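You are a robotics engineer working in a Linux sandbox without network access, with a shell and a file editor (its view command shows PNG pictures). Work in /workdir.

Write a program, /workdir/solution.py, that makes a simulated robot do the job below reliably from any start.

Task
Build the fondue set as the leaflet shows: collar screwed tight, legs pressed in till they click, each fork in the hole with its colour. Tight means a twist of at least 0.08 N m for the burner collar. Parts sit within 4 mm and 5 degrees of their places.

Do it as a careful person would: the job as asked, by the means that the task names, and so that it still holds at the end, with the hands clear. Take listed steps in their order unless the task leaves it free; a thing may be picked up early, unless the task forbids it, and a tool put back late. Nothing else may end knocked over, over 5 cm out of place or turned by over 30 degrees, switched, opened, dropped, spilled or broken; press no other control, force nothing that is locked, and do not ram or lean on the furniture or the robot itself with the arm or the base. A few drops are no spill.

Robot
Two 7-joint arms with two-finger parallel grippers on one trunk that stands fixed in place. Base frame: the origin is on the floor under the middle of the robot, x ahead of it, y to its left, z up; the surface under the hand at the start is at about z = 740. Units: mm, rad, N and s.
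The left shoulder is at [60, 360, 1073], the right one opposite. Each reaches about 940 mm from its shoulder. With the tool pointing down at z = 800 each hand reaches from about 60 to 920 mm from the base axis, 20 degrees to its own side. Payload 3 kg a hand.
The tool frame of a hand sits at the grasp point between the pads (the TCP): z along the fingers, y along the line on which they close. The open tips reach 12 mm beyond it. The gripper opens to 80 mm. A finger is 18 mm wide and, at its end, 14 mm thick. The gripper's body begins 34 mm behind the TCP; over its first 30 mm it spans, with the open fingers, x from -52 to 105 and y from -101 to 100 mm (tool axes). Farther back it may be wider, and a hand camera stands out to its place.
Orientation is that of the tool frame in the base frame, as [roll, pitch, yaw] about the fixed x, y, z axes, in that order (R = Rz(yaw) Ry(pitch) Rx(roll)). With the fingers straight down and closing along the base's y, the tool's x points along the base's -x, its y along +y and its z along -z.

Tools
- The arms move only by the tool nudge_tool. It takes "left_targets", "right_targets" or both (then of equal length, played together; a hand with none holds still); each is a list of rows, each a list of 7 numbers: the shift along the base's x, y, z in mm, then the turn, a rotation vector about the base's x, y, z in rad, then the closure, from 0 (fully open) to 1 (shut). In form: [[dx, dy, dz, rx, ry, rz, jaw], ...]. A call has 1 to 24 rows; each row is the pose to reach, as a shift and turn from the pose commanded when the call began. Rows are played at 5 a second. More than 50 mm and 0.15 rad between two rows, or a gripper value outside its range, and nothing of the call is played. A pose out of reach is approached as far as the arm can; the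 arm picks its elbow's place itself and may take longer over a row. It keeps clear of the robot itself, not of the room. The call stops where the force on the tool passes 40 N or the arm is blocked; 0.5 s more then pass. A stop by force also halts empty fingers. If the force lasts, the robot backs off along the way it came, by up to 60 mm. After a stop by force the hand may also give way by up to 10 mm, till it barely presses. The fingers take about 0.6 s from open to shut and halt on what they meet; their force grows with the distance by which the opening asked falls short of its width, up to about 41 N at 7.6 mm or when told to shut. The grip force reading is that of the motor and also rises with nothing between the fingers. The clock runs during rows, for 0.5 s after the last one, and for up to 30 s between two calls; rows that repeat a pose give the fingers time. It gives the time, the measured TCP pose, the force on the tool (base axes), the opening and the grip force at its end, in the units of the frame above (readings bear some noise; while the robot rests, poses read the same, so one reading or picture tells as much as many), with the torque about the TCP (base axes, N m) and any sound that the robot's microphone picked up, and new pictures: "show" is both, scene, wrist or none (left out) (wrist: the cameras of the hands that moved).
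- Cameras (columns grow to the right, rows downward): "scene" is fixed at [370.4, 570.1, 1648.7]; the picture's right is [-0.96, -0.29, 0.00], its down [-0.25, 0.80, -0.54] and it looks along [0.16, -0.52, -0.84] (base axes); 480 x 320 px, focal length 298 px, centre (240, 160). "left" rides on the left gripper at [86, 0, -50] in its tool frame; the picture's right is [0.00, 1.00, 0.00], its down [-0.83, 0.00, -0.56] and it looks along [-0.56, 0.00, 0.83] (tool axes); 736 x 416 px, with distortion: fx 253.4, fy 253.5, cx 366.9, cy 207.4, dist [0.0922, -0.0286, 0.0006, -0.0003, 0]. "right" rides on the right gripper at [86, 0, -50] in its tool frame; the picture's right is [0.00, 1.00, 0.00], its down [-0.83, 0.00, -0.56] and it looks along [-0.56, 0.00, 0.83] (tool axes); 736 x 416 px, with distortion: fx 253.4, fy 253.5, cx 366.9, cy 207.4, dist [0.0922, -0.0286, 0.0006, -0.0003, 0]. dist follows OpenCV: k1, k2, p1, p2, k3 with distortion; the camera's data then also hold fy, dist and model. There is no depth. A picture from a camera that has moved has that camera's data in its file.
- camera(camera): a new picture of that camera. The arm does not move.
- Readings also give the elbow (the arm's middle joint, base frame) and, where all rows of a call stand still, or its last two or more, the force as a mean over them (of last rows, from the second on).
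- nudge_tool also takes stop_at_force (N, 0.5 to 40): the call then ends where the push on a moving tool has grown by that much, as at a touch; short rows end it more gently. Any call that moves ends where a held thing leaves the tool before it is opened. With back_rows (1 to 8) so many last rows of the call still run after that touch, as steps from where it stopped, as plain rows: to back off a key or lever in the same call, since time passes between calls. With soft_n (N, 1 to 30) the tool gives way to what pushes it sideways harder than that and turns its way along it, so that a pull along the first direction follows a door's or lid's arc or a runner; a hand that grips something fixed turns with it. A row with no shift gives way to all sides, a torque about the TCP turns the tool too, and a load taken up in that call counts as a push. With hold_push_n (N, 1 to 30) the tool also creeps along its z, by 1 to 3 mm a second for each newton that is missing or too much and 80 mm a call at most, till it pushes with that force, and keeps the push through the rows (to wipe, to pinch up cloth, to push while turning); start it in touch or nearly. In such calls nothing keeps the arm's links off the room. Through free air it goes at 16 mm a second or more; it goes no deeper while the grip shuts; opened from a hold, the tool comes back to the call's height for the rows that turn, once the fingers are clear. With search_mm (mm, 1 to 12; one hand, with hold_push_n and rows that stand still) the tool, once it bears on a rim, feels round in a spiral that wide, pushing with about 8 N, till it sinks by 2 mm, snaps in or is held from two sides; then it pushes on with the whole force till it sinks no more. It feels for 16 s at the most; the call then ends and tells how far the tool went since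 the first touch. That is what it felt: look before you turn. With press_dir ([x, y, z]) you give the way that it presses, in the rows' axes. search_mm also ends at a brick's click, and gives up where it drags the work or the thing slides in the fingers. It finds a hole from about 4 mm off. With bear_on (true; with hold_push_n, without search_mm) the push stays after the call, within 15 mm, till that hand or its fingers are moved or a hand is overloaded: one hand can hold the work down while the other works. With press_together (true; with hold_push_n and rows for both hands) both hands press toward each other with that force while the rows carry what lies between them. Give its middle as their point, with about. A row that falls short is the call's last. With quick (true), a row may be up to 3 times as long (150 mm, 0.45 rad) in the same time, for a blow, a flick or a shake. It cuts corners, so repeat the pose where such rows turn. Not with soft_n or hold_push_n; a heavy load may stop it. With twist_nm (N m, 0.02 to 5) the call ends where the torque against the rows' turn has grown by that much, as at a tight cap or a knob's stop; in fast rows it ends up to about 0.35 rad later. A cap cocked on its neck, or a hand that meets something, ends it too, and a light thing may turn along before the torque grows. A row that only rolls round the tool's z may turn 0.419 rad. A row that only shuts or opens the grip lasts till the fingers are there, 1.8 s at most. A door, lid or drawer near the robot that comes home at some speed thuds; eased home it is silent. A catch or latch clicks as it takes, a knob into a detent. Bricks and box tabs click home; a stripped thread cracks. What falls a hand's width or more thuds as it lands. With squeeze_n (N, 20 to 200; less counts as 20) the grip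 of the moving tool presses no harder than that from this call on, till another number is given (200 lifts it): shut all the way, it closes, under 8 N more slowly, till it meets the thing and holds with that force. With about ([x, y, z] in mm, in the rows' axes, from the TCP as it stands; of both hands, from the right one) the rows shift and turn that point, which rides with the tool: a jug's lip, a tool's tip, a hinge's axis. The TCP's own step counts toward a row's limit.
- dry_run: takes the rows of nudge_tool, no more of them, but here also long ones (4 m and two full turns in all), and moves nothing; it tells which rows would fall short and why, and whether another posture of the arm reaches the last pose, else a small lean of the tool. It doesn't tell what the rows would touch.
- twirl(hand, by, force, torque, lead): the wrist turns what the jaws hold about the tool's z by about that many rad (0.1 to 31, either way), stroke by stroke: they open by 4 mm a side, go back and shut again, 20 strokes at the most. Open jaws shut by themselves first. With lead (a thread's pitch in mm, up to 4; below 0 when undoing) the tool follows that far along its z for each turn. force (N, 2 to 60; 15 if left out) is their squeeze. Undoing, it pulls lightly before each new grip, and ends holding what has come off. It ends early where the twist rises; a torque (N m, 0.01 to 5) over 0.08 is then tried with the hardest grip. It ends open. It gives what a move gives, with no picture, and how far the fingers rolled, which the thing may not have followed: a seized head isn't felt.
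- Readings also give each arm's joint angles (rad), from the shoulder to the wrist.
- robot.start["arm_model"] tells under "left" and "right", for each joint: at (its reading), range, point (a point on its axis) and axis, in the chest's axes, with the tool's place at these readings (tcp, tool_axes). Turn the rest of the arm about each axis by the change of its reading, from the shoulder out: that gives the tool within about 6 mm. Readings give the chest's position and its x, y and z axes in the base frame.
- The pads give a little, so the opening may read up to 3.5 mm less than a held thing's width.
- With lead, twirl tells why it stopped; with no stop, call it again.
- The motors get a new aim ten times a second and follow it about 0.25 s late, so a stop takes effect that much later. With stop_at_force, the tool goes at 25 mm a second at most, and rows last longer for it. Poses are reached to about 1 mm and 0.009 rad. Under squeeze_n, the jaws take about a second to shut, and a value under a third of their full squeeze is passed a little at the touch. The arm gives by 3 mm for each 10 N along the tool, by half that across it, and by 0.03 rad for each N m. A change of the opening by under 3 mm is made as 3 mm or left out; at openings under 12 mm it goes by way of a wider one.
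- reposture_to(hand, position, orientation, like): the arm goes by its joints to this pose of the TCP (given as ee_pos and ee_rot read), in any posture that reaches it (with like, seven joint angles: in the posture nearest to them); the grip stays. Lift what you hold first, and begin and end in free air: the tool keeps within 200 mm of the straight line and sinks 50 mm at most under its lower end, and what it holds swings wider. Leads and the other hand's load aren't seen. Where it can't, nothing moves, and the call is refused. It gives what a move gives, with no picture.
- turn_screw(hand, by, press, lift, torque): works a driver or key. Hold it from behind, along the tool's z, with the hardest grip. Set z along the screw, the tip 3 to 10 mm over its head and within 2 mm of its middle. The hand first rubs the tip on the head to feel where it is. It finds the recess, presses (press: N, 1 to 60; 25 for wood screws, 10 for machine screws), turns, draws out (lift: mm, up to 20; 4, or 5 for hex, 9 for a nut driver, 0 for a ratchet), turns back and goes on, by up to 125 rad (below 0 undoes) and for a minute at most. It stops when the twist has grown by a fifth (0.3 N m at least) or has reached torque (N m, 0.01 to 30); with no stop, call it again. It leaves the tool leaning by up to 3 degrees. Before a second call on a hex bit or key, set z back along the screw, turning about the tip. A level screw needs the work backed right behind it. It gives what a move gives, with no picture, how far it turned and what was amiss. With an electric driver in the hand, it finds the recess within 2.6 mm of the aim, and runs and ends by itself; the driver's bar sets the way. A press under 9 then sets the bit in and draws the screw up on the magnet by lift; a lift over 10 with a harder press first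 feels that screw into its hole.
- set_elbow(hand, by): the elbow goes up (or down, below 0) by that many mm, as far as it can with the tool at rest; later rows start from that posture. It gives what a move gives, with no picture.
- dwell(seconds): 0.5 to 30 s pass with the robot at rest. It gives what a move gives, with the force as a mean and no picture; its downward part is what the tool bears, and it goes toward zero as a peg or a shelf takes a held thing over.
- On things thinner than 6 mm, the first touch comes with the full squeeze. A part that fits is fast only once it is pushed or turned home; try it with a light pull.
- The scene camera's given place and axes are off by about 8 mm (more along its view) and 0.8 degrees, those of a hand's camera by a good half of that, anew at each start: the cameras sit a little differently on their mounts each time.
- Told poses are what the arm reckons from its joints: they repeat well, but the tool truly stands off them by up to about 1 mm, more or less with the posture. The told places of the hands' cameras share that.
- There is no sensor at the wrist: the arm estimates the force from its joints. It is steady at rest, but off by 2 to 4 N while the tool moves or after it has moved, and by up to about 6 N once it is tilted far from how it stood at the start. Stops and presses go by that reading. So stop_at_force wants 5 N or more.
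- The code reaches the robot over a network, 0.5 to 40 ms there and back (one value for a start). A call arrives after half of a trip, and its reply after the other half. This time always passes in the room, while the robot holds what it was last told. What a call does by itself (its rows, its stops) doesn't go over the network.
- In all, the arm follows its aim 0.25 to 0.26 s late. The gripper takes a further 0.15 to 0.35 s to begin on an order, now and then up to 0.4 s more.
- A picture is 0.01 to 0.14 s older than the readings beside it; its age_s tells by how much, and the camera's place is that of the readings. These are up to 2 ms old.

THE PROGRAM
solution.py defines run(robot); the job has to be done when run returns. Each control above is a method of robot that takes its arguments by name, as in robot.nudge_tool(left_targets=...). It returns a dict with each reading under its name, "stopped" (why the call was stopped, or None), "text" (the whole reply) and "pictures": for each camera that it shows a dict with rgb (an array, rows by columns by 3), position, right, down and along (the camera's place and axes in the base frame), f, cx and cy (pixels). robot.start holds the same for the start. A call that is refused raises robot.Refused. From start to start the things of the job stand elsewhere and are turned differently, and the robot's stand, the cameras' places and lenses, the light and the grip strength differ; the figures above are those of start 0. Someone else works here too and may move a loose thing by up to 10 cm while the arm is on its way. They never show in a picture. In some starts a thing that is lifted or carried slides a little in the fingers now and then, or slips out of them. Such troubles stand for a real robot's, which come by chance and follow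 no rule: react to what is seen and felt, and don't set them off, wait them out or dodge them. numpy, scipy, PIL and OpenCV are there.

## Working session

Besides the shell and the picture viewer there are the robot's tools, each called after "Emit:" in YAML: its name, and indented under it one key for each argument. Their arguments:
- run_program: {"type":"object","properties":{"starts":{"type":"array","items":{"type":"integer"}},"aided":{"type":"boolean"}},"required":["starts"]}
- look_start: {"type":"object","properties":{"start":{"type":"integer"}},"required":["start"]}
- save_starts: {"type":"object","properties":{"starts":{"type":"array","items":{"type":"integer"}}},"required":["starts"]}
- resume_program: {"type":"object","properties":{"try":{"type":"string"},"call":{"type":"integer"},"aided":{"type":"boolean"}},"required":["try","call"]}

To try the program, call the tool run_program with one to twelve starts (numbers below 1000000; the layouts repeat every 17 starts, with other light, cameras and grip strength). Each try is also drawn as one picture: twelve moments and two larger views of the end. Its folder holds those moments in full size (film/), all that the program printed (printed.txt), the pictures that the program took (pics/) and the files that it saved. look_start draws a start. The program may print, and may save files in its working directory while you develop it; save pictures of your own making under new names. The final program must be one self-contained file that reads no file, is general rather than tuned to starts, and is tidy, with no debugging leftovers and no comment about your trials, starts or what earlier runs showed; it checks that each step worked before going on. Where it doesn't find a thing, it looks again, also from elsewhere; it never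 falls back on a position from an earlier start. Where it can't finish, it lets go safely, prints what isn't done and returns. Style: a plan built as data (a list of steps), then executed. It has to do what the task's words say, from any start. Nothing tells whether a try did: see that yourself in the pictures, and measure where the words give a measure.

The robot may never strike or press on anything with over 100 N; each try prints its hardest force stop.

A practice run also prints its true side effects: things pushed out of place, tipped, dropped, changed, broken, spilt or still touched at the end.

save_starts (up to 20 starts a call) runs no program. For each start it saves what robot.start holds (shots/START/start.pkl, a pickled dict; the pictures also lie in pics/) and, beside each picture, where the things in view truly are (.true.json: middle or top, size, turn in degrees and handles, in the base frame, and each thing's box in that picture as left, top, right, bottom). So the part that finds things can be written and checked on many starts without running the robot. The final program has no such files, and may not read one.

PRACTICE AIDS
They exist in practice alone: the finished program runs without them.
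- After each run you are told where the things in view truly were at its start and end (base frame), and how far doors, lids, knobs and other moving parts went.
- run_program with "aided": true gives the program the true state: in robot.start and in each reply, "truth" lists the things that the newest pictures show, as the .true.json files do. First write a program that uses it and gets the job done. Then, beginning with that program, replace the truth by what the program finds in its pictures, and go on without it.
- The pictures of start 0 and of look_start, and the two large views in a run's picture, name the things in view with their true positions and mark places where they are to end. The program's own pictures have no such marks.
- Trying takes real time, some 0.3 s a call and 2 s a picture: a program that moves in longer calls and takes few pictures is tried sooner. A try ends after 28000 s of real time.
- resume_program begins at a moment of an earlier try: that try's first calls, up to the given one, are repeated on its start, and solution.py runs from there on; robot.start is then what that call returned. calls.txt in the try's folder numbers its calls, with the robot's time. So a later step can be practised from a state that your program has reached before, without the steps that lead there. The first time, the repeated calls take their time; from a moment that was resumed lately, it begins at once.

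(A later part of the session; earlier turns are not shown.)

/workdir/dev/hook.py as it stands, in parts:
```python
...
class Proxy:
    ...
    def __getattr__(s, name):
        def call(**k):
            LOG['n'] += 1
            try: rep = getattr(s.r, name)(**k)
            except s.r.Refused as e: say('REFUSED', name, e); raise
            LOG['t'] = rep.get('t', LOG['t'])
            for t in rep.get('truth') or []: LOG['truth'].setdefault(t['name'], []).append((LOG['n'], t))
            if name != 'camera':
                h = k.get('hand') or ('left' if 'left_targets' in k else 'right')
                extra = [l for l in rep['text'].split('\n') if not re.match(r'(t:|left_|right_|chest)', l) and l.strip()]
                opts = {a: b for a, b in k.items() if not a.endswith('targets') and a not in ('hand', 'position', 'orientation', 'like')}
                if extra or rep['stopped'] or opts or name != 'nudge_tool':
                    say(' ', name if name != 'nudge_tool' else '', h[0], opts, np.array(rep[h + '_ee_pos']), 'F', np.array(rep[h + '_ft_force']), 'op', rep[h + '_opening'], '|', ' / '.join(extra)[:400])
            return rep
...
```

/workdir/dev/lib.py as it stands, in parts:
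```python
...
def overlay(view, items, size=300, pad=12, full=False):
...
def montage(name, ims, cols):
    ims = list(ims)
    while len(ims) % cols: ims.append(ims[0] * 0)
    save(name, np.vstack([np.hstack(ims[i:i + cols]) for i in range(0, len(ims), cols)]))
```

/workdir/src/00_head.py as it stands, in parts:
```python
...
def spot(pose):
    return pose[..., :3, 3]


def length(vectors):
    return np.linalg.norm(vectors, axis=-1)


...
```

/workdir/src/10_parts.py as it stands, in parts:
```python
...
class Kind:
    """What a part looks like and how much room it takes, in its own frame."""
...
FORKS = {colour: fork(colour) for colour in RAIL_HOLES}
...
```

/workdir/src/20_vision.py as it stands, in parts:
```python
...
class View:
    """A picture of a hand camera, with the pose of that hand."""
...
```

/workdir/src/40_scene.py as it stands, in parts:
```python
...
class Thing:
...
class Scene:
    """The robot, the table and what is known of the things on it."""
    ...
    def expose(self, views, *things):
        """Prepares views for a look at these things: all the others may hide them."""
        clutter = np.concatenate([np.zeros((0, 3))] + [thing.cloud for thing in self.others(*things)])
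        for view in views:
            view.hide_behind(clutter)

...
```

Emit:
run_program:
  starts: [0]
  aided: true

```text
start 0: the program ran to its end; ended at 730 s after 258 calls; force stops 0; side effects: none; picture: runs/009_start0/film.png
truly, at the start (base frame, mm): fondue board middle [667.0, -30.0, 761.0], turned -89.0 degrees; burner bowl middle [495.0, -261.0, 753.0], turned -99.0 degrees; fuel cup middle [461.0, -187.0, 756.0], turned -175.0 degrees; snuffer middle [471.0, -9.0, 753.0], turned -75.0 degrees; pot ring middle [518.0, -458.0, 748.0], turned -22.0 degrees; cheese pot middle [766.0, -388.0, 778.0], turned 90.0 degrees; fork rail middle [745.0, 340.0, 762.0], turned -177.0 degrees; red dipping fork middle [531.0, 318.0, 760.0], turned -95.0 degrees; yellow dipping fork middle [540.0, 420.0, 760.0], turned -95.0 degrees; green dipping fork middle [526.0, 250.0, 760.0], turned -95.0 degrees; blue dipping fork middle [537.0, 386.0, 760.0], turned -95.0 degrees; white dipping fork middle [529.0, 284.0, 760.0], turned -95.0 degrees; purple dipping fork middle [534.0, 352.0, 760.0], turned -95.0 degrees; pickle bowl middle [826.0, 214.0, 761.0], turned -136.0 degrees; pickle bowl middle [846.0, 87.0, 761.0], turned 131.0 degrees; pickle bowl middle [839.0, -168.0, 761.0], turned -43.0 degrees
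truly, at the end (base frame, mm): fondue board middle [672.0, -36.0, 761.0], turned -85.0 degrees; burner bowl middle [642.0, -39.0, 767.0], turned -87.0 degrees; snuffer middle [670.0, -38.0, 805.0], turned -113.0 degrees; pot ring middle [518.0, -458.0, 748.0], turned -22.0 degrees; cheese pot middle [766.0, -388.0, 778.0], turned 90.0 degrees; fork rail middle [745.0, 340.0, 762.0], turned -177.0 degrees; red dipping fork middle [531.0, 318.0, 760.0], turned -95.0 degrees; yellow dipping fork middle [540.0, 420.0, 760.0], turned -95.0 degrees; green dipping fork middle [526.0, 250.0, 760.0], turned -95.0 degrees; blue dipping fork middle [537.0, 386.0, 760.0], turned -95.0 degrees; white dipping fork middle [529.0, 284.0, 760.0], turned -95.0 degrees; purple dipping fork middle [534.0, 352.0, 760.0], turned -95.0 degrees; pickle bowl middle [826.0, 214.0, 761.0], turned -136.0 degrees; pickle bowl middle [608.0, -280.0, 761.0], turned 132.0 degrees; pickle bowl middle [839.0, -168.0, 761.0], turned -43.0 degrees; burner collar middle [671.0, -38.0, 785.0], turned 107.0 degrees
[203] stand leg: it is not where it was
[232] stand leg: the left arm fell short
[258] stand leg: the left arm fell short
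Traceback (most recent call last):
  File "solution.py", line 1530, in run
    try: (globals().get('dev_run') or _run)(Proxy(robot))
         ~~~~~~~~~~~~~~~~~~~~~~~~~~~~~~~~~~^^^^^^^^^^^^^^
  File "solution.py", line 1464, in run
    carry_out(scene, step)
    ~~~~~~~~~^^^^^^^^^^^^^
  File "solution.py", line 1515, in g
    r = f(*a, **k)
  File "solution.py", line 1428, in carry_out
    raise Trouble("gave up")
<run_path>.Trouble: gave up
```

```bash
cd /workdir/runs/009_start0; cut -c1-330 log.txt | grep -v "^  File\|^    " | head -150
```

```text
[1]    r {} [ 379.9 -479.5 1079.9] F [ 2.   0.3 -0.4] op 79.9 | right joints allow a turn about the tool's z of: [3.316, -4.189]
[2]    l {} [ 500.9   90.1 1086.4] F [-0.6  0.3 -1.3] op 79.9 | left joints allow a turn about the tool's z of: [4.014, -1.571]
[3]    l {} [500.6  90.1 983.8] F [0.  0.6 1.6] op 79.9 | left joints allow a turn about the tool's z of: [4.189, -1.571]
[5]    l {} [ 674.4   90.4 1001.4] F [-2.1 -0.1 -0.2] op 79.9 | left joints allow a turn about the tool's z of: [4.538, -1.745]
[7]    l {} [ 674.4  400.1 1001.4] F [ 0.5  0.3 -2.2] op 79.9 | left joints allow a turn about the tool's z of: [3.665, -2.269]
[9]    l {} [ 501.2  399.8 1001.2] F [ 0.9 -0.5 -0.2] op 79.9 | left joints allow a turn about the tool's z of: [3.491, -2.094]
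[11]    l {} [ 380.5  480.2 1080. ] F [-0.2 -1.1 -1.1] op 79.9 | left joints allow a turn about the tool's z of: [4.189, -3.491]
[12]    r {} [ 501.6 -199.8 1079.5] F [ 1.1 -0.8  0. ] op 79.9 | right joints allow a turn about the tool's z of: [1.745, -3.84]
[13]    r {} [ 501.4 -200.2  985.8] F [ 0.1 -0.7 -0.5] op 79.9 | right joints allow a turn about the tool's z of: [1.745, -3.84]
[15]    r {} [ 674.7 -199.5 1003.1] F [ 1.   1.  -0.8] op 79.9 | right joints allow a turn about the tool's z of: [1.92, -4.014]
[17]    r {} [ 675.5 -539.6 1003.1] F [ 1.1  0.5 -0.6] op 79.9 | right joints allow a turn about the tool's z of: [2.443, -3.491]
[19]    r {} [ 501.6 -539.5 1002.9] F [ 0.5 -0.6 -0.1] op 79.9 | right joints allow a turn about the tool's z of: [2.269, -3.316]
[21]    r {} [ 515.9 -334.7 1003.4] F [-0.1 -1.1  1.1] op 79.9 | right joints allow a turn about the tool's z of: [2.269, -3.665]
[22]    r {} [ 532.1 -131.1 1002.8] F [ 0.8 -0.8 -1.4] op 79.9 | right joints allow a turn about the tool's z of: [2.094, -3.665]
[23]    r {} [ 531.3 -130.9  912.3] F [1.4 1.4 1.3] op 79.9 | right joints allow a turn about the tool's z of: [2.967, -4.538]
[25]    r {} [ 595.1 -129.3  923.2] F [ 2.  -0.4  0.2] op 79.9 | right joints allow a turn about the tool's z of: [2.793, -3.665]
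[26]    r {} [ 651.9 -129.5  922.8] F [ 1.  -0.5 -0.4] op 79.9 | right joints allow a turn about the tool's z of: [3.491, -2.967]
[27]   reposture_to r {} [ 652.1 -129.   923.1] F [ 0.7 -1.1 -0.4] op 79.9 | 
[29]    r {} [ 647.7 -103.5  931.7] F [ 1.6 -1.2  0.6] op 79.9 | right joints allow a turn about the tool's z of: [3.142, -3.491]
[30]    r {} [642.8 -76.9 931.9] F [-0.2 -0.6  1.8] op 79.9 | right joints allow a turn about the tool's z of: [2.269, -3.84]
[32]    r {} [625.1 -55.6 931.8] F [ 1.2 -0.6  0.7] op 79.9 | right joints allow a turn about the tool's z of: [1.571, -4.887]
[33]    r {} [609.1 -37.7 931.9] F [ 1.6 -0.2  0.6] op 79.9 | right joints allow a turn about the tool's z of: [1.396, -5.411]
[35]    r {} [ 518. -212. 1080.] F [ 0.8 -1.4  2.3] op 79.9 | right joints allow a turn about the tool's z of: [1.222, -5.061]
[36]    r {} [ 380.6 -479.9 1080.1] F [2.5 3.1 0.6] op 79.9 | right joints allow a turn about the tool's z of: [3.316, -4.189]
[37]   reposture_to r {} [ 380.6 -479.7 1079.8] F [-0.2 -0.3  0.7] op 79.9 | 
[38]    l {} [ 465.   262.4 1080.3] F [-0.3  1.6  0.4] op 79.9 | left joints allow a turn about the tool's z of: [4.363, -2.967]
[39]    l {} [ 538.3   71.4 1080.4] F [-0.7  2.5  0.6] op 79.9 | left joints allow a turn about the tool's z of: [3.665, -2.094]
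[40]   reposture_to l {} [ 538.3   71.5 1080.1] F [0.6 1.  1. ] op 79.9 | 
[41]    l {} [538.3  71.7 911. ] F [0.2 1.  2. ] op 79.9 | left joints allow a turn about the tool's z of: [4.538, -2.967]
[43]    l {} [601.5  64.5 921.4] F [0.7 0.4 0.2] op 79.9 | left joints allow a turn about the tool's z of: [3.665, -3.316]
[44]    l {} [658.5  58.4 921.2] F [-1.6 -1.1  0.2] op 79.9 | left joints allow a turn about the tool's z of: [2.793, -3.84]
[46]    l {} [651.2  33.  930.6] F [0.6 1.9 0. ] op 79.9 | left joints allow a turn about the tool's z of: [3.316, -2.967]
[47]    l {} [643.5   8.  930.6] F [-0.7  0.8 -0.7] op 79.9 | left joints allow a turn about the tool's z of: [3.84, -2.269]
[49]    l {} [623.8  -9.8 930.6] F [0.3 1.3 0.9] op 79.9 | left joints allow a turn about the tool's z of: [4.538, -1.571]
[50]    l {} [604.7 -28.7 930.1] F [ 1.5  1.3 -0.5] op 79.9 | left joints allow a turn about the tool's z of: [5.411, -1.222]
[51]   calibrated 0.67 [666.76 -29.96 765.11] 1.0280086003224789 [array([ 89.61,   1.36, -61.16]), array([ 87.09,   0.53, -41.74])]
[51]   found cheese pot 8 [[766.9, -388.1, 778.6]]
[51]   found pot ring 8 [[517.0, -457.8, 748.1]]
[51]   found fork rail 8 [[744.8, 340.0, 761.9]]
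[51]   found pickle bowl 8 [[845.6, 86.6, 760.8], [838.8, -167.9, 760.7], [826.0, 213.6, 760.8]]
[51]   found leaflet 8 [[1000.2, -89.3, 871.5]]
[52]    l {} [589.   -5.9 930.6] F [ 1.1 -0.5 -1. ] op 79.9 | left joints allow a turn about the tool's z of: [4.887, -1.92]
[53]    l {} [552.2  41.2 930.3] F [ 2.  -1.1  0.6] op 79.9 | left joints allow a turn about the tool's z of: [3.665, -2.793]
[54]    l {} [518.2  88.9 929.7] F [ 2.8  0.2 -0.8] op 79.9 | left joints allow a turn about the tool's z of: [1.745, -4.014]
[55]    l {} [503.8 107.4 929.7] F [-0.4  0.9  1.2] op 79.9 | left joints allow a turn about the tool's z of: [1.222, -4.363]
[57]    l {} [503.6 108.3 930. ] F [-0.8  0.2  0.6] op 79.9 | left joints allow a turn about the tool's z of: [1.222, -4.363]
[59]    l {} [490.  121.  930.2] F [0.8 1.8 0.2] op 79.9 | left joints allow a turn about the tool's z of: [1.92, -3.665]
[60]    l {} [478.5 132.5 929.6] F [-0.4  0.6  0.4] op 79.9 | left joints allow a turn about the tool's z of: [2.793, -2.793]
[62]    l {} [491.1 119.6 930.2] F [-1.4 -0.5  0.7] op 79.9 | left joints allow a turn about the tool's z of: [1.92, -3.665]
[63]    l {} [504.3 108.3 929.1] F [0.2 1.  0.5] op 79.9 | left joints allow a turn about the tool's z of: [1.222, -4.363]
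[64]   found leg block 12 [[478.5, 107.5, 748.4]]
[64]   found red fork 12 [[531.7, 318.5, 759.7]]
[64]   found yellow fork 12 [[541.1, 420.0, 759.8]]
[64]   found green fork 12 [[525.5, 250.7, 759.8]]
[64]   found blue fork 12 [[536.2, 386.4, 759.7]]
[64]   found white fork 12 [[529.3, 284.4, 759.8]]
[64]   found purple fork 12 [[534.8, 352.4, 759.7]]
[64]   found fuel cup 12 [[459.7, -186.4, 756.1]]
[64]   found burner bowl 12 [[494.2, -261.6, 752.6]]
[64]   found burner collar 12 [[473.5, -107.5, 752.2]]
[64]   found snuffer 12 [[471.0, -8.7, 752.5]]
[64] === 0 burner bowl t=159 real=183
[64]   pick right [ 494. -262.  753.] cost 0.5 grip [ 0.  0. 27.] z [ 0.  0. -1.] q [ 0.2   0.15 -0.    2.49 -0.    0.49 -0.15]
[65]    l {} [ 480.4  178.4 1079.6] F [ 0.6  0.3 -0.2] op 79.9 | left joints allow a turn about the tool's z of: [1.745, -4.887]
[66]    l {} [ 415.8  374.5 1079.7] F [ 0.4 -1.3  0.5] op 79.9 | left joints allow a turn about the tool's z of: [3.665, -4.014]
[67]    l {} [ 380.2  479.  1080. ] F [2.4 0.4 0.3] op 79.9 | left joints allow a turn about the tool's z of: [4.189, -3.316]
[68]    r {} [ 380.6 -479.8 1080. ] F [ 1.4  1.7 -1.4] op 69.1 | right joints allow a turn about the tool's z of: [3.316, -4.189]
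[69]    r {} [ 522.6 -266.2 1080.1] F [0.9 0.9 1.7] op 69.1 | right joints allow a turn about the tool's z of: [2.967, -3.491]
[70]    r {} [ 523.4 -267.2  866.4] F [-0.2  0.8 -0.1] op 69.1 | right joints allow a turn about the tool's z of: [2.269, -4.189]
[71]     fit burner bowl x1 0.76 d [0.05 0.72 0.02] [-0.   0.   0.1]
[71]     fit burner bowl x1 0.76 d [-0.01  0.    0.02] [-0.  0.  0.]
[72]    r {} [ 523.2 -265.5  790. ] F [ 0.8 -0.1  1.1] op 69.1 | right joints allow a turn about the tool's z of: [2.967, -4.189]
[73]     fit burner bowl x1 0.76 d [-0.02  0.25  0.18] [0.  0.  0.4]
[73]     fit burner bowl x2 0.76 d [-0.13 -0.04  0.19] [ 0.   0.1 -0.1]
[74]    r {'stop_at_force': 8.0} [ 523.2 -265.6  790.2] F [ 0.6 -0.1  1.2] op 69.1 | right joints allow a turn about the tool's z of: [2.967, -4.189]
[75]    r {'stop_at_force': 8.0} [ 522.6 -265.4  766.2] F [-0.6  1.4  2.2] op 69.1 | right joints allow a turn about the tool's z of: [2.967, -4.363]
[76]     fit burner bowl x1 0.75 d [ 0.19 -0.15 -0.13] [ 0.  -0.   0.3]
[76]     fit burner bowl x2 0.75 d [ 0.02  0.12 -0.02] [ 0.  -0.  -0.2]
[77]    r {'stop_at_force': 8.0} [ 523.7 -265.4  766.8] F [-0.8  0.9  1.2] op 69.1 | right joints allow a turn about the tool's z of: [2.967, -4.363]
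[78]    r {'stop_at_force': 8.0} [ 522.5 -265.9  766.7] F [-0.9  1.7  1.1] op 69.1 | right joints allow a turn about the tool's z of: [2.967, -4.363]
[79]    r {'squeeze_n': 200} [ 522.5 -265.9  766.7] F [-0.7  1.8  1.1] op 52.1 | right joints allow a turn about the tool's z of: [2.967, -4.363]
[80]    r {} [ 522.3 -265.4  801.5] F [ 0.2 -0.4 -1.2] op 52.1 | right joints allow a turn about the tool's z of: [2.967, -4.189]
[81]     fit burner bowl x1 0.77 d [0.31 0.28 0.08] [ 0.  -0.1 -0.4]
[81]   picked: op 52.1 F [ 0.2 -0.4 -1.2] M [-0.05 -0.06  0.01]
[81]   insert
[82]    r {} [ 623.5 -153.3  817.5] F [ 1.1 -0.5 -0.4] op 52.1 | right joints allow a turn about the tool's z of: [2.793, -4.189]
[83]    r {} [666.4 -30.3 817.8] F [ 2.7  0.7 -2.8] op 52.1 | right joints allow a turn about the tool's z of: [2.443, -4.189]
[84]    r {} [666.5 -30.3 798.8] F [ 2.7  0.4 -0.8] op 52.1 | right joints allow a turn about the tool's z of: [2.443, -4.189]
[85]     fit burner bowl x1 0.72 d [ 0.15  0.11 -0.1 ] [0.1 0.1 0.7]
[85]     fit board x1 0.41 d [-0.34  0.59  0.12] [ 0. -0.  0.]
[85]     fit base x1 0.41 d [-0.02  0.03  0.03] [ 0. -0.  0.]
[86]    r {} [666.6 -30.3 796.2] F [ 2.5  0.2 -0.4] op 52.1 | right joints allow a turn about the tool's z of: [2.443, -4.014]
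[87]    r {'stop_at_force': 7} [666.6 -29.4 780.8] F [1.8 0.6 1.6] op 52.1 | right joints allow a turn about the tool's z of: [2.443, -4.014] / stopped in row 9 (right hand): the force on the tool changed by as much as was asked; the commanded pose now lies on the row's line, as far along as the tool got
[87]   inserted at [0.35 0.59 0.73] F [1.8 0.6 1.6]
[88]    r {} [666.5 -29.4 780.8] F [1.5 0.5 2. ] op 64.3 | right joints allow a turn about the tool's z of: [2.443, -4.014]
[89]    r {} [665.9 -29.7 840.3] F [ 0.4  2.5 -0.3] op 64.3 | right joints allow a turn about the tool's z of: [2.618, -4.014]
[90]     fit burner bowl x1 0.64 d [0.05 0.92 0.45] [-0.  -0.2 -0.8]
[90] === 1 fuel cup t=236 real=250
[90]   pick right [ 460. -186.  756.] cost 0.4 grip [ 0.  0. 37.] z [ 0.  0. -1.] q [ 0.41  0.04  0.    2.61  0.    0.48 -0.9 ]
[91]    r {} [665.9 -29.8 840.1] F [ 0.3  2.4 -0.2] op 60.2 | right joints allow a turn about the tool's z of: [2.618, -4.014]
[92]    r {} [ 459.8 -186.8  876.4] F [1.7 1.3 0.4] op 60.2 | right joints allow a turn about the tool's z of: [2.967, -2.793]
[93]   reposture_to r {} [ 459.9 -186.6  876.3] F [0.3 0.7 1. ] op 60.2 | 
[94]     fit fuel cup x1 0.84 d [0.07 0.07 0.13] [ 0. -0. -0.]
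[94]     fit fuel cup x1 0.84 d [-0.01 -0.04  0.11] [ 0. -0. -0.]
[95]    r {} [ 459.9 -186.6  796.8] F [ 0.1 -0.5  0.2] op 60.2 | right joints allow a turn about the tool's z of: [3.84, -3.491]
[96]     fit fuel cup x1 0.80 d [ 0.13 -0.26  0.07] [ 0. -0. -0.]
[96]     fit fuel cup x2 0.81 d [ 0.02  0.1  -0.05] [ 0. -0. -0.]
[97]    r {'stop_at_force': 8.0} [ 459.9 -186.6  797. ] F [ 0.2 -0.5  0.3] op 60.2 | right joints allow a turn about the tool's z of: [3.84, -3.491]
[98]    r {'stop_at_force': 8.0} [ 460.  -186.5  776.7] F [1.  0.7 1.5] op 60.2 | right joints allow a turn about the tool's z of: [3.84, -3.491]
[99]     fit fuel cup x1 0.79 d [-0.26  0.04  0.22] [-0.  0.  0.]
[99]     fit fuel cup x2 0.79 d [ 0.03 -0.21  0.11] [-0.1  0.   0. ]
[100]    r {'stop_at_force': 8.0} [ 459.1 -186.6  776.5] F [1.  0.6 0.9] op 60.2 | right joints allow a turn about the tool's z of: [3.84, -3.491]
[101]    r {'stop_at_force': 8.0} [ 460.2 -186.4  777.7] F [0.3 0.7 0.6] op 60.2 | right joints allow a turn about the tool's z of: [3.84, -3.491]
[102]    r {'squeeze_n': 20} [ 460.2 -186.4  777.7] F [0.2 0.8 0.6] op 43.5 | right joints allow a turn about the tool's z of: [3.84, -3.491]
[103]    r {} [ 459.7 -186.9  812.5] F [ 1.3  0.6 -1.1] op 43.5 | right joints allow a turn about the tool's z of: [3.84, -3.491]
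[104]     fit fuel cup x1 0.75 d [-0.24  0.24  0.08] [ 0.1 -0.2  0. ]
[104]   picked: op 43.5 F [ 1.3  0.6 -1.1] M [-0.17  0.11  0.04]
[104]   insert
[105]    r {} [ 563.8 -108.2  842. ] F [ 0.9 -1.4 -1.6] op 43.5 | right joints allow a turn about the tool's z of: [3.665, -3.491]
[106]    r {} [666.5 -28.8 841.6] F [-0.2  1.7  0.8] op 43.5 | right joints allow a turn about the tool's z of: [3.316, -3.316]
[107]    r {} [666.6 -29.5 824. ] F [-0.6  1.8 -1.3] op 43.5 | right joints allow a turn about the tool's z of: [3.316, -3.316]
[108]     fit fuel cup x1 0.77 d [-0.2   0.08  0.49] [0.  1.2 0. ]
[108]     fit board x1 0.45 d [ 0.05 -0.37 -0.06] [-0.  0.  0.]
[108]     fit base x1 0.56 d [0.33 0.92 0.29] [ 0.   0.  -0.6]
[109]    r {} [666.9 -29.1 821.7] F [-0.2  1.4 -0.1] op 43.5 | right joints allow a turn about the tool's z of: [3.316, -3.316]
[110]    r {'stop_at_force': 7} [668.  -28.8 795.4] F [-0.7  1.8  2. ] op 43.5 | right joints allow a turn about the tool's z of: [3.316, -3.316] / stopped in row 13 (right hand): the force on the tool changed by as much as was asked; the commanded pose now lies on the row's line, as far along as the tool got
[110]   inserted at [ 1.26 -0.92  1.12] F [-0.7  1.8  2. ]
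[111]    r {} [667.  -29.2 795.5] F [-0.4  2.2  1.4] op 55.4 | right joints allow a turn about the tool's z of: [3.316, -3.316]
[112]    r {} [667.  -29.4 850. ] F [ 1.6  1.8 -0.3] op 55.4 | right joints allow a turn about the tool's z of: [3.316, -3.316]
[113]     fit fuel cup x1 0.84 d [-0.26  0.38  1.31] [-0.1  0.2 -0. ]
[113] === 2 burner collar t=272 real=296
[113]   pick right [ 473. -107.  752.] cost 0.5 grip [ 0.  0. 23.] z [ 0.  0. -1.] q [ 0.55  0.19  0.    2.45 -0.    0.5  -1.04]
[114]    r {} [667.1 -29.4 850.2] F [ 1.7  1.6 -0.2] op 74.5 | right joints allow a turn about the tool's z of: [3.316, -3.316]
[115]    r {} [ 474.  -107.3  862.8] F [0.5 1.1 0.5] op 74.5 | right joints allow a turn about the tool's z of: [3.142, -3.316]
[116]   reposture_to r {} [ 474.1 -107.2  862.4] F [0.4 0.9 0.5] op 74.5 | 
[117]     fit burner collar x1 0.68 d [-0.12 -0.83  0.34] [ 0.1  0.  -0.1]
[117]     fit burner collar x1 0.69 d [-0.   -0.13  0.28] [0. 0. 0.]
[118]    r {} [ 473.1 -108.9  789.6] F [-0.1  1.1  1.4] op 74.5 | right joints allow a turn about the tool's z of: [3.84, -3.316]
[119]     fit burner collar x1 0.66 d [-0.18 -0.68  0.3 ] [ 0.1 -0.   0. ]
[119]     fit burner collar x2 0.66 d [ 0.01  0.43 -0.18] [0.1 0.  0.1]
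[120]    r {'stop_at_force': 8.0} [ 472.7 -107.8  790. ] F [-0.3  0.3  1.4] op 74.5 | right joints allow a turn about the tool's z of: [3.84, -3.316]
[121]    r {'stop_at_force': 8.0} [ 473.5 -109.2  763.1] F [ 1.3 -0.6  1.7] op 74.5 | right joints allow a turn about the tool's z of: [3.84, -3.316]
[122]     fit burner collar x1 0.66 d [-0.01 -0.6   0.19] [ 0.1 -0.   0.1]
[122]     fit burner collar x2 0.67 d [0.01 0.17 0.03] [ 0.1 -0.  -0.1]
[123]    r {'stop_at_force': 8.0} [ 473.4 -108.9  763.4] F [ 1.4 -0.4  1.8] op 74.5 | right joints allow a turn about the tool's z of: [3.84, -3.316]
[124]    r {'stop_at_force': 8.0} [ 472.7 -109.6  763.4] F [ 1.4 -1.   2.5] op 74.5 | right joints allow a turn about the tool's z of: [3.84, -3.316]
[125]    r {'squeeze_n': 200} [ 472.7 -109.5  763.4] F [ 1.4 -0.9  2.5] op 57.0 | right joints allow a turn about the tool's z of: [3.84, -3.316]
[126]    r {} [ 472.9 -109.2  798.5] F [ 0.2 -1.5  0. ] op 57.0 | right joints allow a turn about the tool's z of: [3.84, -3.316]
[127]     fit burner collar x1 0.68 d [ 2.82  0.2  -1.68] [-0.2 -0.4  0.2]
[127]   picked: op 57.0 F [ 0.2 -1.5  0. ] M [ 0.04 -0.01  0.05]
```

View /workdir/runs/009_start0/film.png

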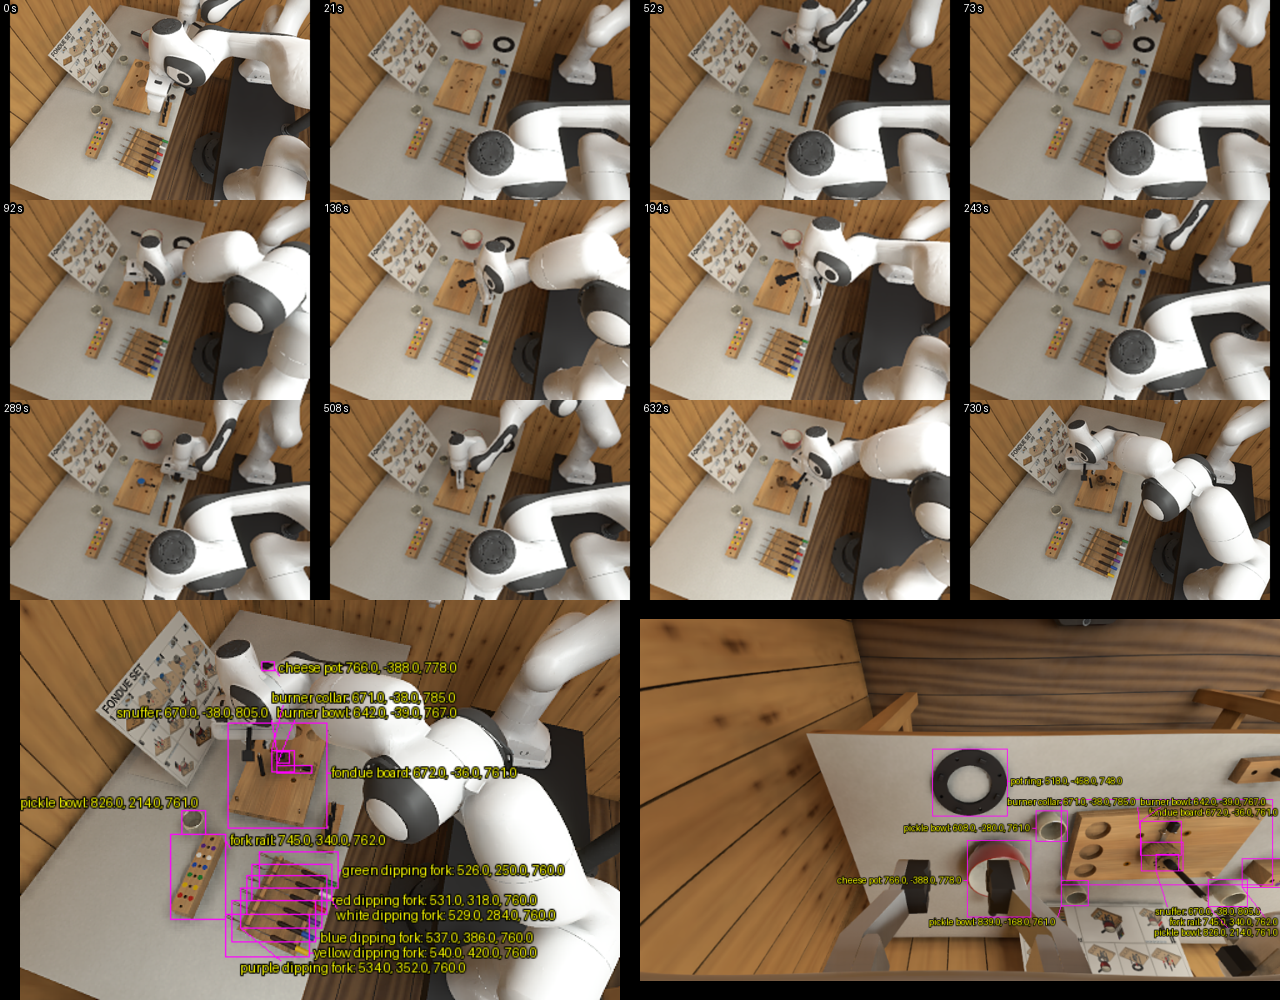

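```bash
cd /workdir; python3 - <<'EOF'
s=open('dev/hook.py').read()
s=s.replace("(t:|left_|right_|chest)","(t:|left_|right_|chest|\\w+ joints allow)")
s=s.replace("if extra or rep['stopped'] or opts or name != 'nudge_tool':","if extra or rep['stopped'] or set(opts) - {'stop_at_force', 'squeeze_n'} or name not in ('nudge_tool', 'reposture_to'):")
s=s.replace("' / '.join(extra)[:400]","re.sub(r'; the commanded pose now.*?got|\\(\\w+ hand\\): the force on the tool changed by as much as was asked', '', ' / '.join(extra))[:400]")
open('dev/hook.py','w').write(s)
EOF
cd runs/009_start0; sed -E 's/\w+ joints allow a turn about the tool.s z of: \[[^]]*\]//; s/; the commanded pose now.*got//; s/the force on the tool changed by as much as was asked//' log.txt | awk -F'[][]' '$2>=128' | grep -v "{} .*| *$" | grep -v "stop_at_force.: 8.0} .*| *$" | cut -c1-420 | head -120
```

```text
[131]     fit burner collar x1 0.70 d [-0.19  0.24  0.13] [-0.2 -0.2 -0.1]
[131]     fit board x1 0.45 d [-0.08 -0.09  0.14] [-0. -0.  0.]
[131]     fit base x1 0.13 d [0.33 0.56 0.07] [-0.  0. -0.]
[133]    r {'stop_at_force': 7} [665.8 -26.7 798. ] F [1.9 0.  0.5] op 55.9 |  / stopped in row 10 (right hand): 
[133]   inserted at [ 0.67 -0.66  7.55] F [1.9 0.  0.5]
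[134]   twirl r {'by': 20, 'force': 25, 'torque': 0.15, 'lead': 2} [663.9 -30.4 800.9] F [ 0.7 -0.8  0.1] op 70.7 | fingers rolled: 19.548 / strokes: 7
[135]   twirl r {'by': 20, 'force': 25, 'torque': 0.15, 'lead': 2} [664.9 -30.6 805.9] F [ 0.9 -0.8  0.2] op 70.5 | fingers rolled: 15.533 / strokes: 6
[136]   twirl r {'by': 20, 'force': 25, 'torque': 0.15, 'lead': 2} [665.1 -30.7 810.7] F [-1.2  0.6  1. ] op 0.0 | fingers rolled: 14.399 / strokes: 6 / stopped: the grip shut on nothing
[139]     fit burner collar x1 0.24 d [-1.01 -1.55  3.23] [-0.4 -1.4 10.7]
[139] === 3 snuffer t=512 real=633
[139]   pick right [471.  -9. 753.] cost 0.5 grip [ 0.  0. 24.] z [ 0.  0. -1.] q [ 0.71  0.31  0.    2.26 -0.    0.57 -1.39]
[144]     fit snuffer x1 0.70 d [-0.28 -0.71  0.12] [ 0.  0. -0.]
[144]     fit snuffer x1 0.69 d [ 0.02 -0.05  0.12] [ 0.  0. -0.]
[146]     fit snuffer x1 0.71 d [-0.32  0.06  0.19] [ 0.   0.  -0.1]
[146]     fit snuffer x2 0.70 d [ 0.18 -0.22  0.3 ] [ 0.  0. -0.]
[149]     fit snuffer x1 0.55 d [-0.28  0.15 -0.15] [ 0.  -0.  -0.1]
[149]     fit snuffer x2 0.63 d [ 0.08 -0.    0.03] [ 0.  0. -0.]
[152]    r {'squeeze_n': 200} [470.3  -9.5 764. ] F [1.8 1.5 2.2] op 15.9 | 
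[154]     fit snuffer x1 0.47 d [-1.11  0.27  0.99] [-0.1  0.1  0. ]
[154]   picked: op 15.9 F [ 1.1  0.2 -1.1] M [-0.17 -0.05 -0.01]
[154]   insert
[158]     fit snuffer x1 0.43 d [-0.15  0.03  0.23] [ 0.  -0.8 -0. ]
[158]     fit board x1 0.50 d [-0.4   0.03 -0.08] [-0.   0.1  0. ]
[158]     fit base x1 0.14 d [-2.14 -0.61 -0.18] [ 0. -0.  0.]
[160]     fit snuffer x1 0.42 d [-0.04  0.02  0.14] [ 0.  -0.9 -0. ]
[160]     fit board x1 0.50 d [ 0.13  0.04 -0.19] [ 0.  0. -0.]
[160]     fit base x1 0.16 d [ 0.2  -1.7  -0.24] [ 0.  -0.   0.1]
[162]     fit snuffer x1 0.44 d [ 0.04 -0.01 -0.01] [ 0.  -0.2  0. ]
[162]     fit board x1 0.50 d [0.05 0.26 0.16] [ 0.   0.  -0.1]
[162]     fit base x1 0.16 d [-1.15 -1.34 -0.24] [ 0. -0.  0.]
[164]    r {'stop_at_force': 7} [665.7 -31.7 816.5] F [0.5 1.6 1.4] op 15.9 |  / stopped in row 7 (right hand): 
[164]   inserted at [-1.03  0.42  3.1 ] F [0.5 1.6 1.4]
[167]     fit snuffer x1 0.55 d [-1.66 -0.25  0.84] [ 0.7  0.3 -0. ]
[167]   pick left [846.  87. 761.] cost 1.6 grip [ 0.  0. 39.] z [ 0.3   0.   -0.96] q [ 0.3   1.04  0.03  1.02  0.16  0.82 -0.57]
[176]     fit pickle bowl x1 0.77 d [0.68 1.36 0.37] [-0.1 -0.  -0. ]
[176]     fit pickle bowl x1 0.77 d [-0.01  0.02  0.15] [-0.1 -0.  -0. ]
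[178]     fit pickle bowl x1 0.69 d [ 0.11 -0.15  0.19] [0.1 0.  0. ]
[178]     fit pickle bowl x2 0.72 d [-0.22  0.23  0.12] [ 0.  0. -0.]
[181]     fit pickle bowl x1 0.64 d [ 0.09 -0.05 -0.21] [ 0.1 -0.  -0. ]
[181]     fit pickle bowl x2 0.66 d [ 0.25 -0.25 -0.07] [ 0. -0.  0.]
[184]    l {'squeeze_n': 200} [846.4  88.2 779.8] F [1.  0.9 0.5] op 52.9 | 
[186]     fit pickle bowl x1 0.61 d [-2.06 -0.19 -0.11] [-0.3  0.   0.1]
[186]   picked: op 52.9 F [-0.2  0.4 -1.7] M [-0.13 -0.1  -0.1 ]
[190]     fit pickle bowl x1 0.66 d [0.93 0.79 0.25] [ 0.8  1.4 -0.3]
[192]    l {'stop_at_force': 6} [ 608.3 -279.4  780.1] F [-0.4 -0.4 -0.2] op 52.9 |  / stopped in row 6 (left hand): 
[194] === 4 stand leg t=609 real=755
[194]   pick left [483.  54. 800.] cost 0.5 grip [ 0.  0. 80.] z [ 0.  0. -1.] q [ 0.63  0.13  0.    2.31 -0.    0.7  -0.87]
[198]     fit stand leg x1 0.66 d [ 0.29 -0.42  0.08] [ 0. -0. -0.]
[198]     fit stand leg x1 0.66 d [0.01 0.02 0.07] [ 0. -0. -0.]
[200]     fit stand leg x1 0.54 d [-0.04  0.19  0.14] [0. 0. 0.]
[200]     fit stand leg x2 0.61 d [0.01 0.08 0.13] [ 0. -0. -0.]
[203]     fit stand leg x1 0.00 d [0. 0. 0.] [0. 0. 0.]
[203] !! stand leg: it is not where it was
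[207]   pick left [483.  54. 800.] cost 0.5 grip [ 0.  0. 80.] z [ 0.  0. -1.] q [ 0.62  0.13  0.    2.31 -0.    0.7  -0.68]
[213]     fit stand leg x1 0.72 d [ 0.11 -0.42  0.1 ] [0.  0.1 0. ]
[213]     fit stand leg x1 0.72 d [-0.01 -0.    0.09] [0. 0. 0.]
[215]     fit stand leg x1 0.59 d [ 0.24 -0.13  0.17] [-0.   0.1  0. ]
[215]     fit stand leg x2 0.66 d [-0.12  0.16  0.13] [-0.  0.  0.]
[218]     fit stand leg x1 0.44 d [ 0.  0. -0.] [ 0.  -0.1 -0. ]
[218]     fit stand leg x2 0.57 d [0.   0.16 0.16] [-0.  0.  0.]
[221]    l {'squeeze_n': 200} [483.6  53.4 827.1] F [-0.4  0.3 -0.2] op 12.7 | 
[223]     fit stand leg x1 0.67 d [1.89 0.31 0.  ] [-0.1  0.3  0. ]
[223]   picked: op 12.7 F [ 0.1  0.  -2.5] M [ 0.02  0.09 -0.11]
[223]   insert
[227]     fit stand leg x1 0.80 d [ 0.51  0.12 -1.16] [ 0.2 -1.2  0. ]
[227]     fit board x1 0.56 d [ 0.57 -0.14 -0.02] [-0.  -0.1 -0.1]
[227]     fit base x1 0.56 d [ 0.02 -0.    0.  ] [-0. -0.  0.]
[229]    l {'stop_at_force': 7} [712.   14.3 836.6] F [-1.6  0.4  0.9] op 12.7 |  / stopped in row 8 (left hand): 
[229]   inserted at [-0.64  0.13  2.88] F [-1.6  0.4  0.9]
[230]    l {'hold_push_n': 30} [712.7  13.8 835.2] F [-10.3   5.7  29.3] op 12.7 |  / heard: snap
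[232] !! stand leg: the left arm fell short
[235]   pick left [713.  18. 800.] cost 0.7 grip [ 0.  0. 80.] z [ 0.  0. -1.] q [ 0.48  0.74  0.    1.34 -0.    1.06 -0.83]
[240]     fit stand leg x1 0.75 d [-1.65 -2.18  0.13] [ 0.  0. -0.]
[240]     fit stand leg x1 0.75 d [ 0.03 -0.27  0.15] [ 0.  0. -0.]
[242]     fit stand leg x1 0.76 d [0.04 0.44 0.3 ] [ 0.  0. -0.]
[242]     fit stand leg x2 0.76 d [-0.05 -0.01  0.27] [ 0.  0. -0.]
[245]     fit stand leg x1 0.75 d [-0.51  2.06  0.3 ] [-0.   0.1  0. ]
[245]     fit stand leg x2 0.74 d [ 0.07 -0.22  0.21] [-0.   0.1  0. ]
[248]    l {'squeeze_n': 200} [710.9  18.  828.2] F [-2.9  0.   0.3] op 12.7 | 
[250]     fit stand leg x1 0.75 d [ 0.59  0.56 -0.9 ] [-2.5 -0.7 -0. ]
[250]   picked: op 13.2 F [  0.1   0.9 -17. ] M [ 0.55 -0.56 -0.01]
[250]   insert
[253]     fit stand leg x1 0.79 d [ 1.17  0.08 -1.46] [-0.7  0.6 -0. ]
[253]     fit board x1 0.08 d [-2.14  0.2  -0.23] [ 0.1 -0.   0.1]
[253]     fit base x1 0.08 d [ 0.18 -0.03 -0.11] [ 0.  -0.   0.1]
[255]    l {'stop_at_force': 7} [710.2  14.4 839.3] F [  0.4   1.1 -15.3] op 13.2 |  / stopped in row 6 (left hand): 
[255]   inserted at [ 0.93 -0.95  6.35] F [  0.4   1.1 -15.3]
[256]    l {'hold_push_n': 30} [710.4  15.  828.5] F [-11.9   7.9  14. ] op 13.0 | 
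[258] !! stand leg: the left arm fell short
[258] Traceback (most recent call last):
[258] END t=730 real=905
```

```bash
cd /workdir; cat > dev/replay.py <<'EOF'
from lib import *
import json
KINDS = {k.name: k for k in list(globals().values()) + list(FORKS.values()) if isinstance(k, Kind)}
class Fake:
    class Refused(Exception): pass
    def __init__(s, n=0): s.start = pickle.load(open(f'/workdir/shots/{n}/start.pkl', 'rb'))
class Run:
    def __init__(s, name):
        s.dir = glob.glob(f'/workdir/runs/{name}*')[0]; s.log = pickle.load(open(s.dir + '/log.pkl', 'rb')); s.fits = s.log['fits']
    def scene(s, st):
        sc = Scene(Fake()); sc.level, sc.floor, sc.low, sc.high = st['level'], st['floor'], st['low'], st['high']
        sc.things = [Thing(KINDS[k], p, q) for k, p, q in st['things']]; sc.board = sc.things[0]
        for a, (m, j, h, g, l) in zip(sc.arms, st['arms']): a.mount, a.jaw, a.held, a.grip, a.least_opening = m, j, None if h is None else sc.things[h], g, l
        return sc
    def view(s, sc, i):
        f = glob.glob(f'{s.dir}/pics/*{i["n"]:03d}_{i["hand"]}.png')[0]; P = json.load(open(f[:-3] + 'json')); P = P.get('camera', P) if isinstance(P.get('camera'), dict) else P
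        P['rgb'] = cv2.imread(f)[..., ::-1]; sc.arms[0].readings.update(i['arms'])
        skin = np.concatenate([a.skin() for a in sc.arms])
        return View(P, i['tool'], i['mount'], i['hand'], skin[length(skin - spot(i['tool'] @ i['mount'])) > 45])
    def load(s, n, kind=None, which=0):
        f = [f for f in s.fits if f['n'] == n and (kind is None or kind in f['kind'])][which]; sc = s.scene(f['state']); V = [s.view(sc, i) for i in f['views']]
        things = [sc.things[k] for k in f['things']]; sc.expose(V, *things)
        return f, sc, V, KINDS.get(f['kind']) or Kind('base', np.zeros((1, 3)), [f['edges']]), things
if __name__ == '__main__':
    R = Run(sys.argv[1]); ims = []; size = int(os.environ.get('S', 420))
    for a in sys.argv[2:]:
        n, *k = a.split(':'); f, sc, V, kind, th = R.load(int(n), k[0] if k else None, -1)
        for v in V if os.environ.get('ALL') else V[-1:]: ims.append(overlay(v, [(kind, f['best'])], size, pad=int(os.environ.get('PAD', 15)), full=bool(os.environ.get('FULL'))))
    montage('a', ims, min(len(ims), int(os.environ.get('C', 3))))
EOF
cd dev; cat ../runs/009_start0/pics/122_right.json | head -c 600; python3 replay.py 009 119 122 127 131:base 139 158:snuf 186 203 227:leg
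```

```text
cat: ../runs/009_start0/pics/122_right.json: No such file or directory
Traceback (most recent call last):
  File "/workdir/dev/replay.py", line 27, in <module>
    n, *k = a.split(':'); f, sc, V, kind, th = R.load(int(n), k[0] if k else None, -1)
                                               ~~~~~~^^^^^^^^^^^^^^^^^^^^^^^^^^^^^^^^^
  File "/workdir/dev/replay.py", line 21, in load
    f = [f for f in s.fits if f['n'] == n and (kind is None or kind in f['kind'])][which]; sc = s.scene(f['state']); V = [s.view(sc, i) for i in f['views']]
                                                                                                                          ~~~~~~^^^^^^^
  File "/workdir/dev/replay.py", line 16, in view
    f = glob.glob(f'{s.dir}/pics/*{i["n"]:03d}_{i["hand"]}.png')[0]; P = json.load(open(f[:-3] + 'json')); P = P.get('camera', P) if isinstance(P.get('camera'), dict) else P
        ~~~~~~~~~~~~~~~~~~~~~~~~~~~~~~~~~~~~~~~~~~~~~~~~~~~~~~~~^^^
IndexError: list index out of range
```

View /workdir/tmp/a.png

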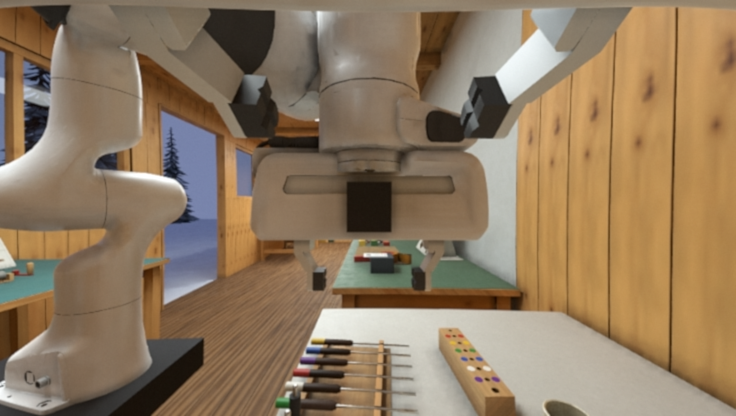

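```bash
cd /workdir/runs/009_start0; ls pics | grep png | tr '\n' ' '; sed -n '1,8p;112,124p' calls.txt; cat pics/$(ls pics | grep json | tail -1) | head -c 700
```

```text
000_left.png 000_right.png 000_scene.png 005_left.png 007_left.png 010_left.png 012_left.png 018_right.png 020_right.png 023_right.png 025_right.png 030_right.png 035_right.png 039_right.png 043_right.png 054_left.png 058_left.png 062_left.png 066_left.png 073_left.png 075_left.png 079_left.png 083_left.png 092_right.png 094_right.png 097_right.png 103_right.png 108_right.png 113_right.png 118_right.png 120_right.png 123_right.png 128_right.png 133_right.png 138_right.png 143_right.png 145_right.png 148_right.png 154_right.png 158_right.png 169_right.png 174_right.png 176_right.png 179_right.png 184_right.png 189_right.png 191_right.png 193_right.png 198_right.png 208_left.png 210_left.png 213_left.png 218_left.png 223_left.png 231_left.png 233_left.png 236_left.png 241_left.png 247_left.png 249_left.png 252_left.png 257_left.png 262_left.png 270_left.png 276_left.png 278_left.png 281_left.png 286_left.png 289_left.png 1 4.2 s nudge_tool
2 6.8 s nudge_tool
3 8.3 s nudge_tool
4 8.3 s camera
5 11.1 s nudge_tool
6 11.1 s camera
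7 15.1 s nudge_tool
8 15.2 s camera
112 271.5 s nudge_tool
113 271.5 s camera
114 273.3 s nudge_tool
115 277.3 s nudge_tool
116 278.5 s reposture_to
117 278.5 s camera
118 280.5 s nudge_tool
119 280.5 s camera
120 281.8 s nudge_tool
121 283.7 s nudge_tool
122 283.7 s camera
123 284.8 s nudge_tool
124 285.5 s nudge_tool
{"position": [689.6, 97.3, 903.3], "right": [0.9606, 0.2734, -0.0496], "down": [0.2548, -0.7954, 0.5498], "along": [0.1109, -0.5408, -0.8338], "f": 253.4, "cx": 366.9, "cy": 207.4, "fy": 253.5, "dist": [0.0922, -0.0286, 0.0006, -0.0003, 0], "model": "radial", "age_s": 0.019}
```

```bash
cd /workdir/dev; python3 - <<'EOF'
s=open('replay.py').read()
s=s.replace("""s.fits = s.log['fits']
""","""s.fits = s.log['fits']
        cams = [int(l.split()[0]) for l in open(s.dir + '/calls.txt') if l.split()[-1] == 'camera']
        pics = sorted((f for f in glob.glob(s.dir + '/pics/*.png') if not os.path.basename(f).startswith('000')), key=lambda f: int(os.path.basename(f).split('_')[0]))
        s.pics = dict(zip(cams[::-1], pics[::-1]))
""").replace("""glob.glob(f'{s.dir}/pics/*{i["n"]:03d}_{i["hand"]}.png')[0]""","s.pics[i['n']]").replace("; P = P.get('camera', P) if isinstance(P.get('camera'), dict) else P","")
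open('replay.py','w').write(s)
EOF
python3 replay.py 009 119 122 127 131:base 139 158:snuf 186 203 227:leg
```

```text
(no output)
```

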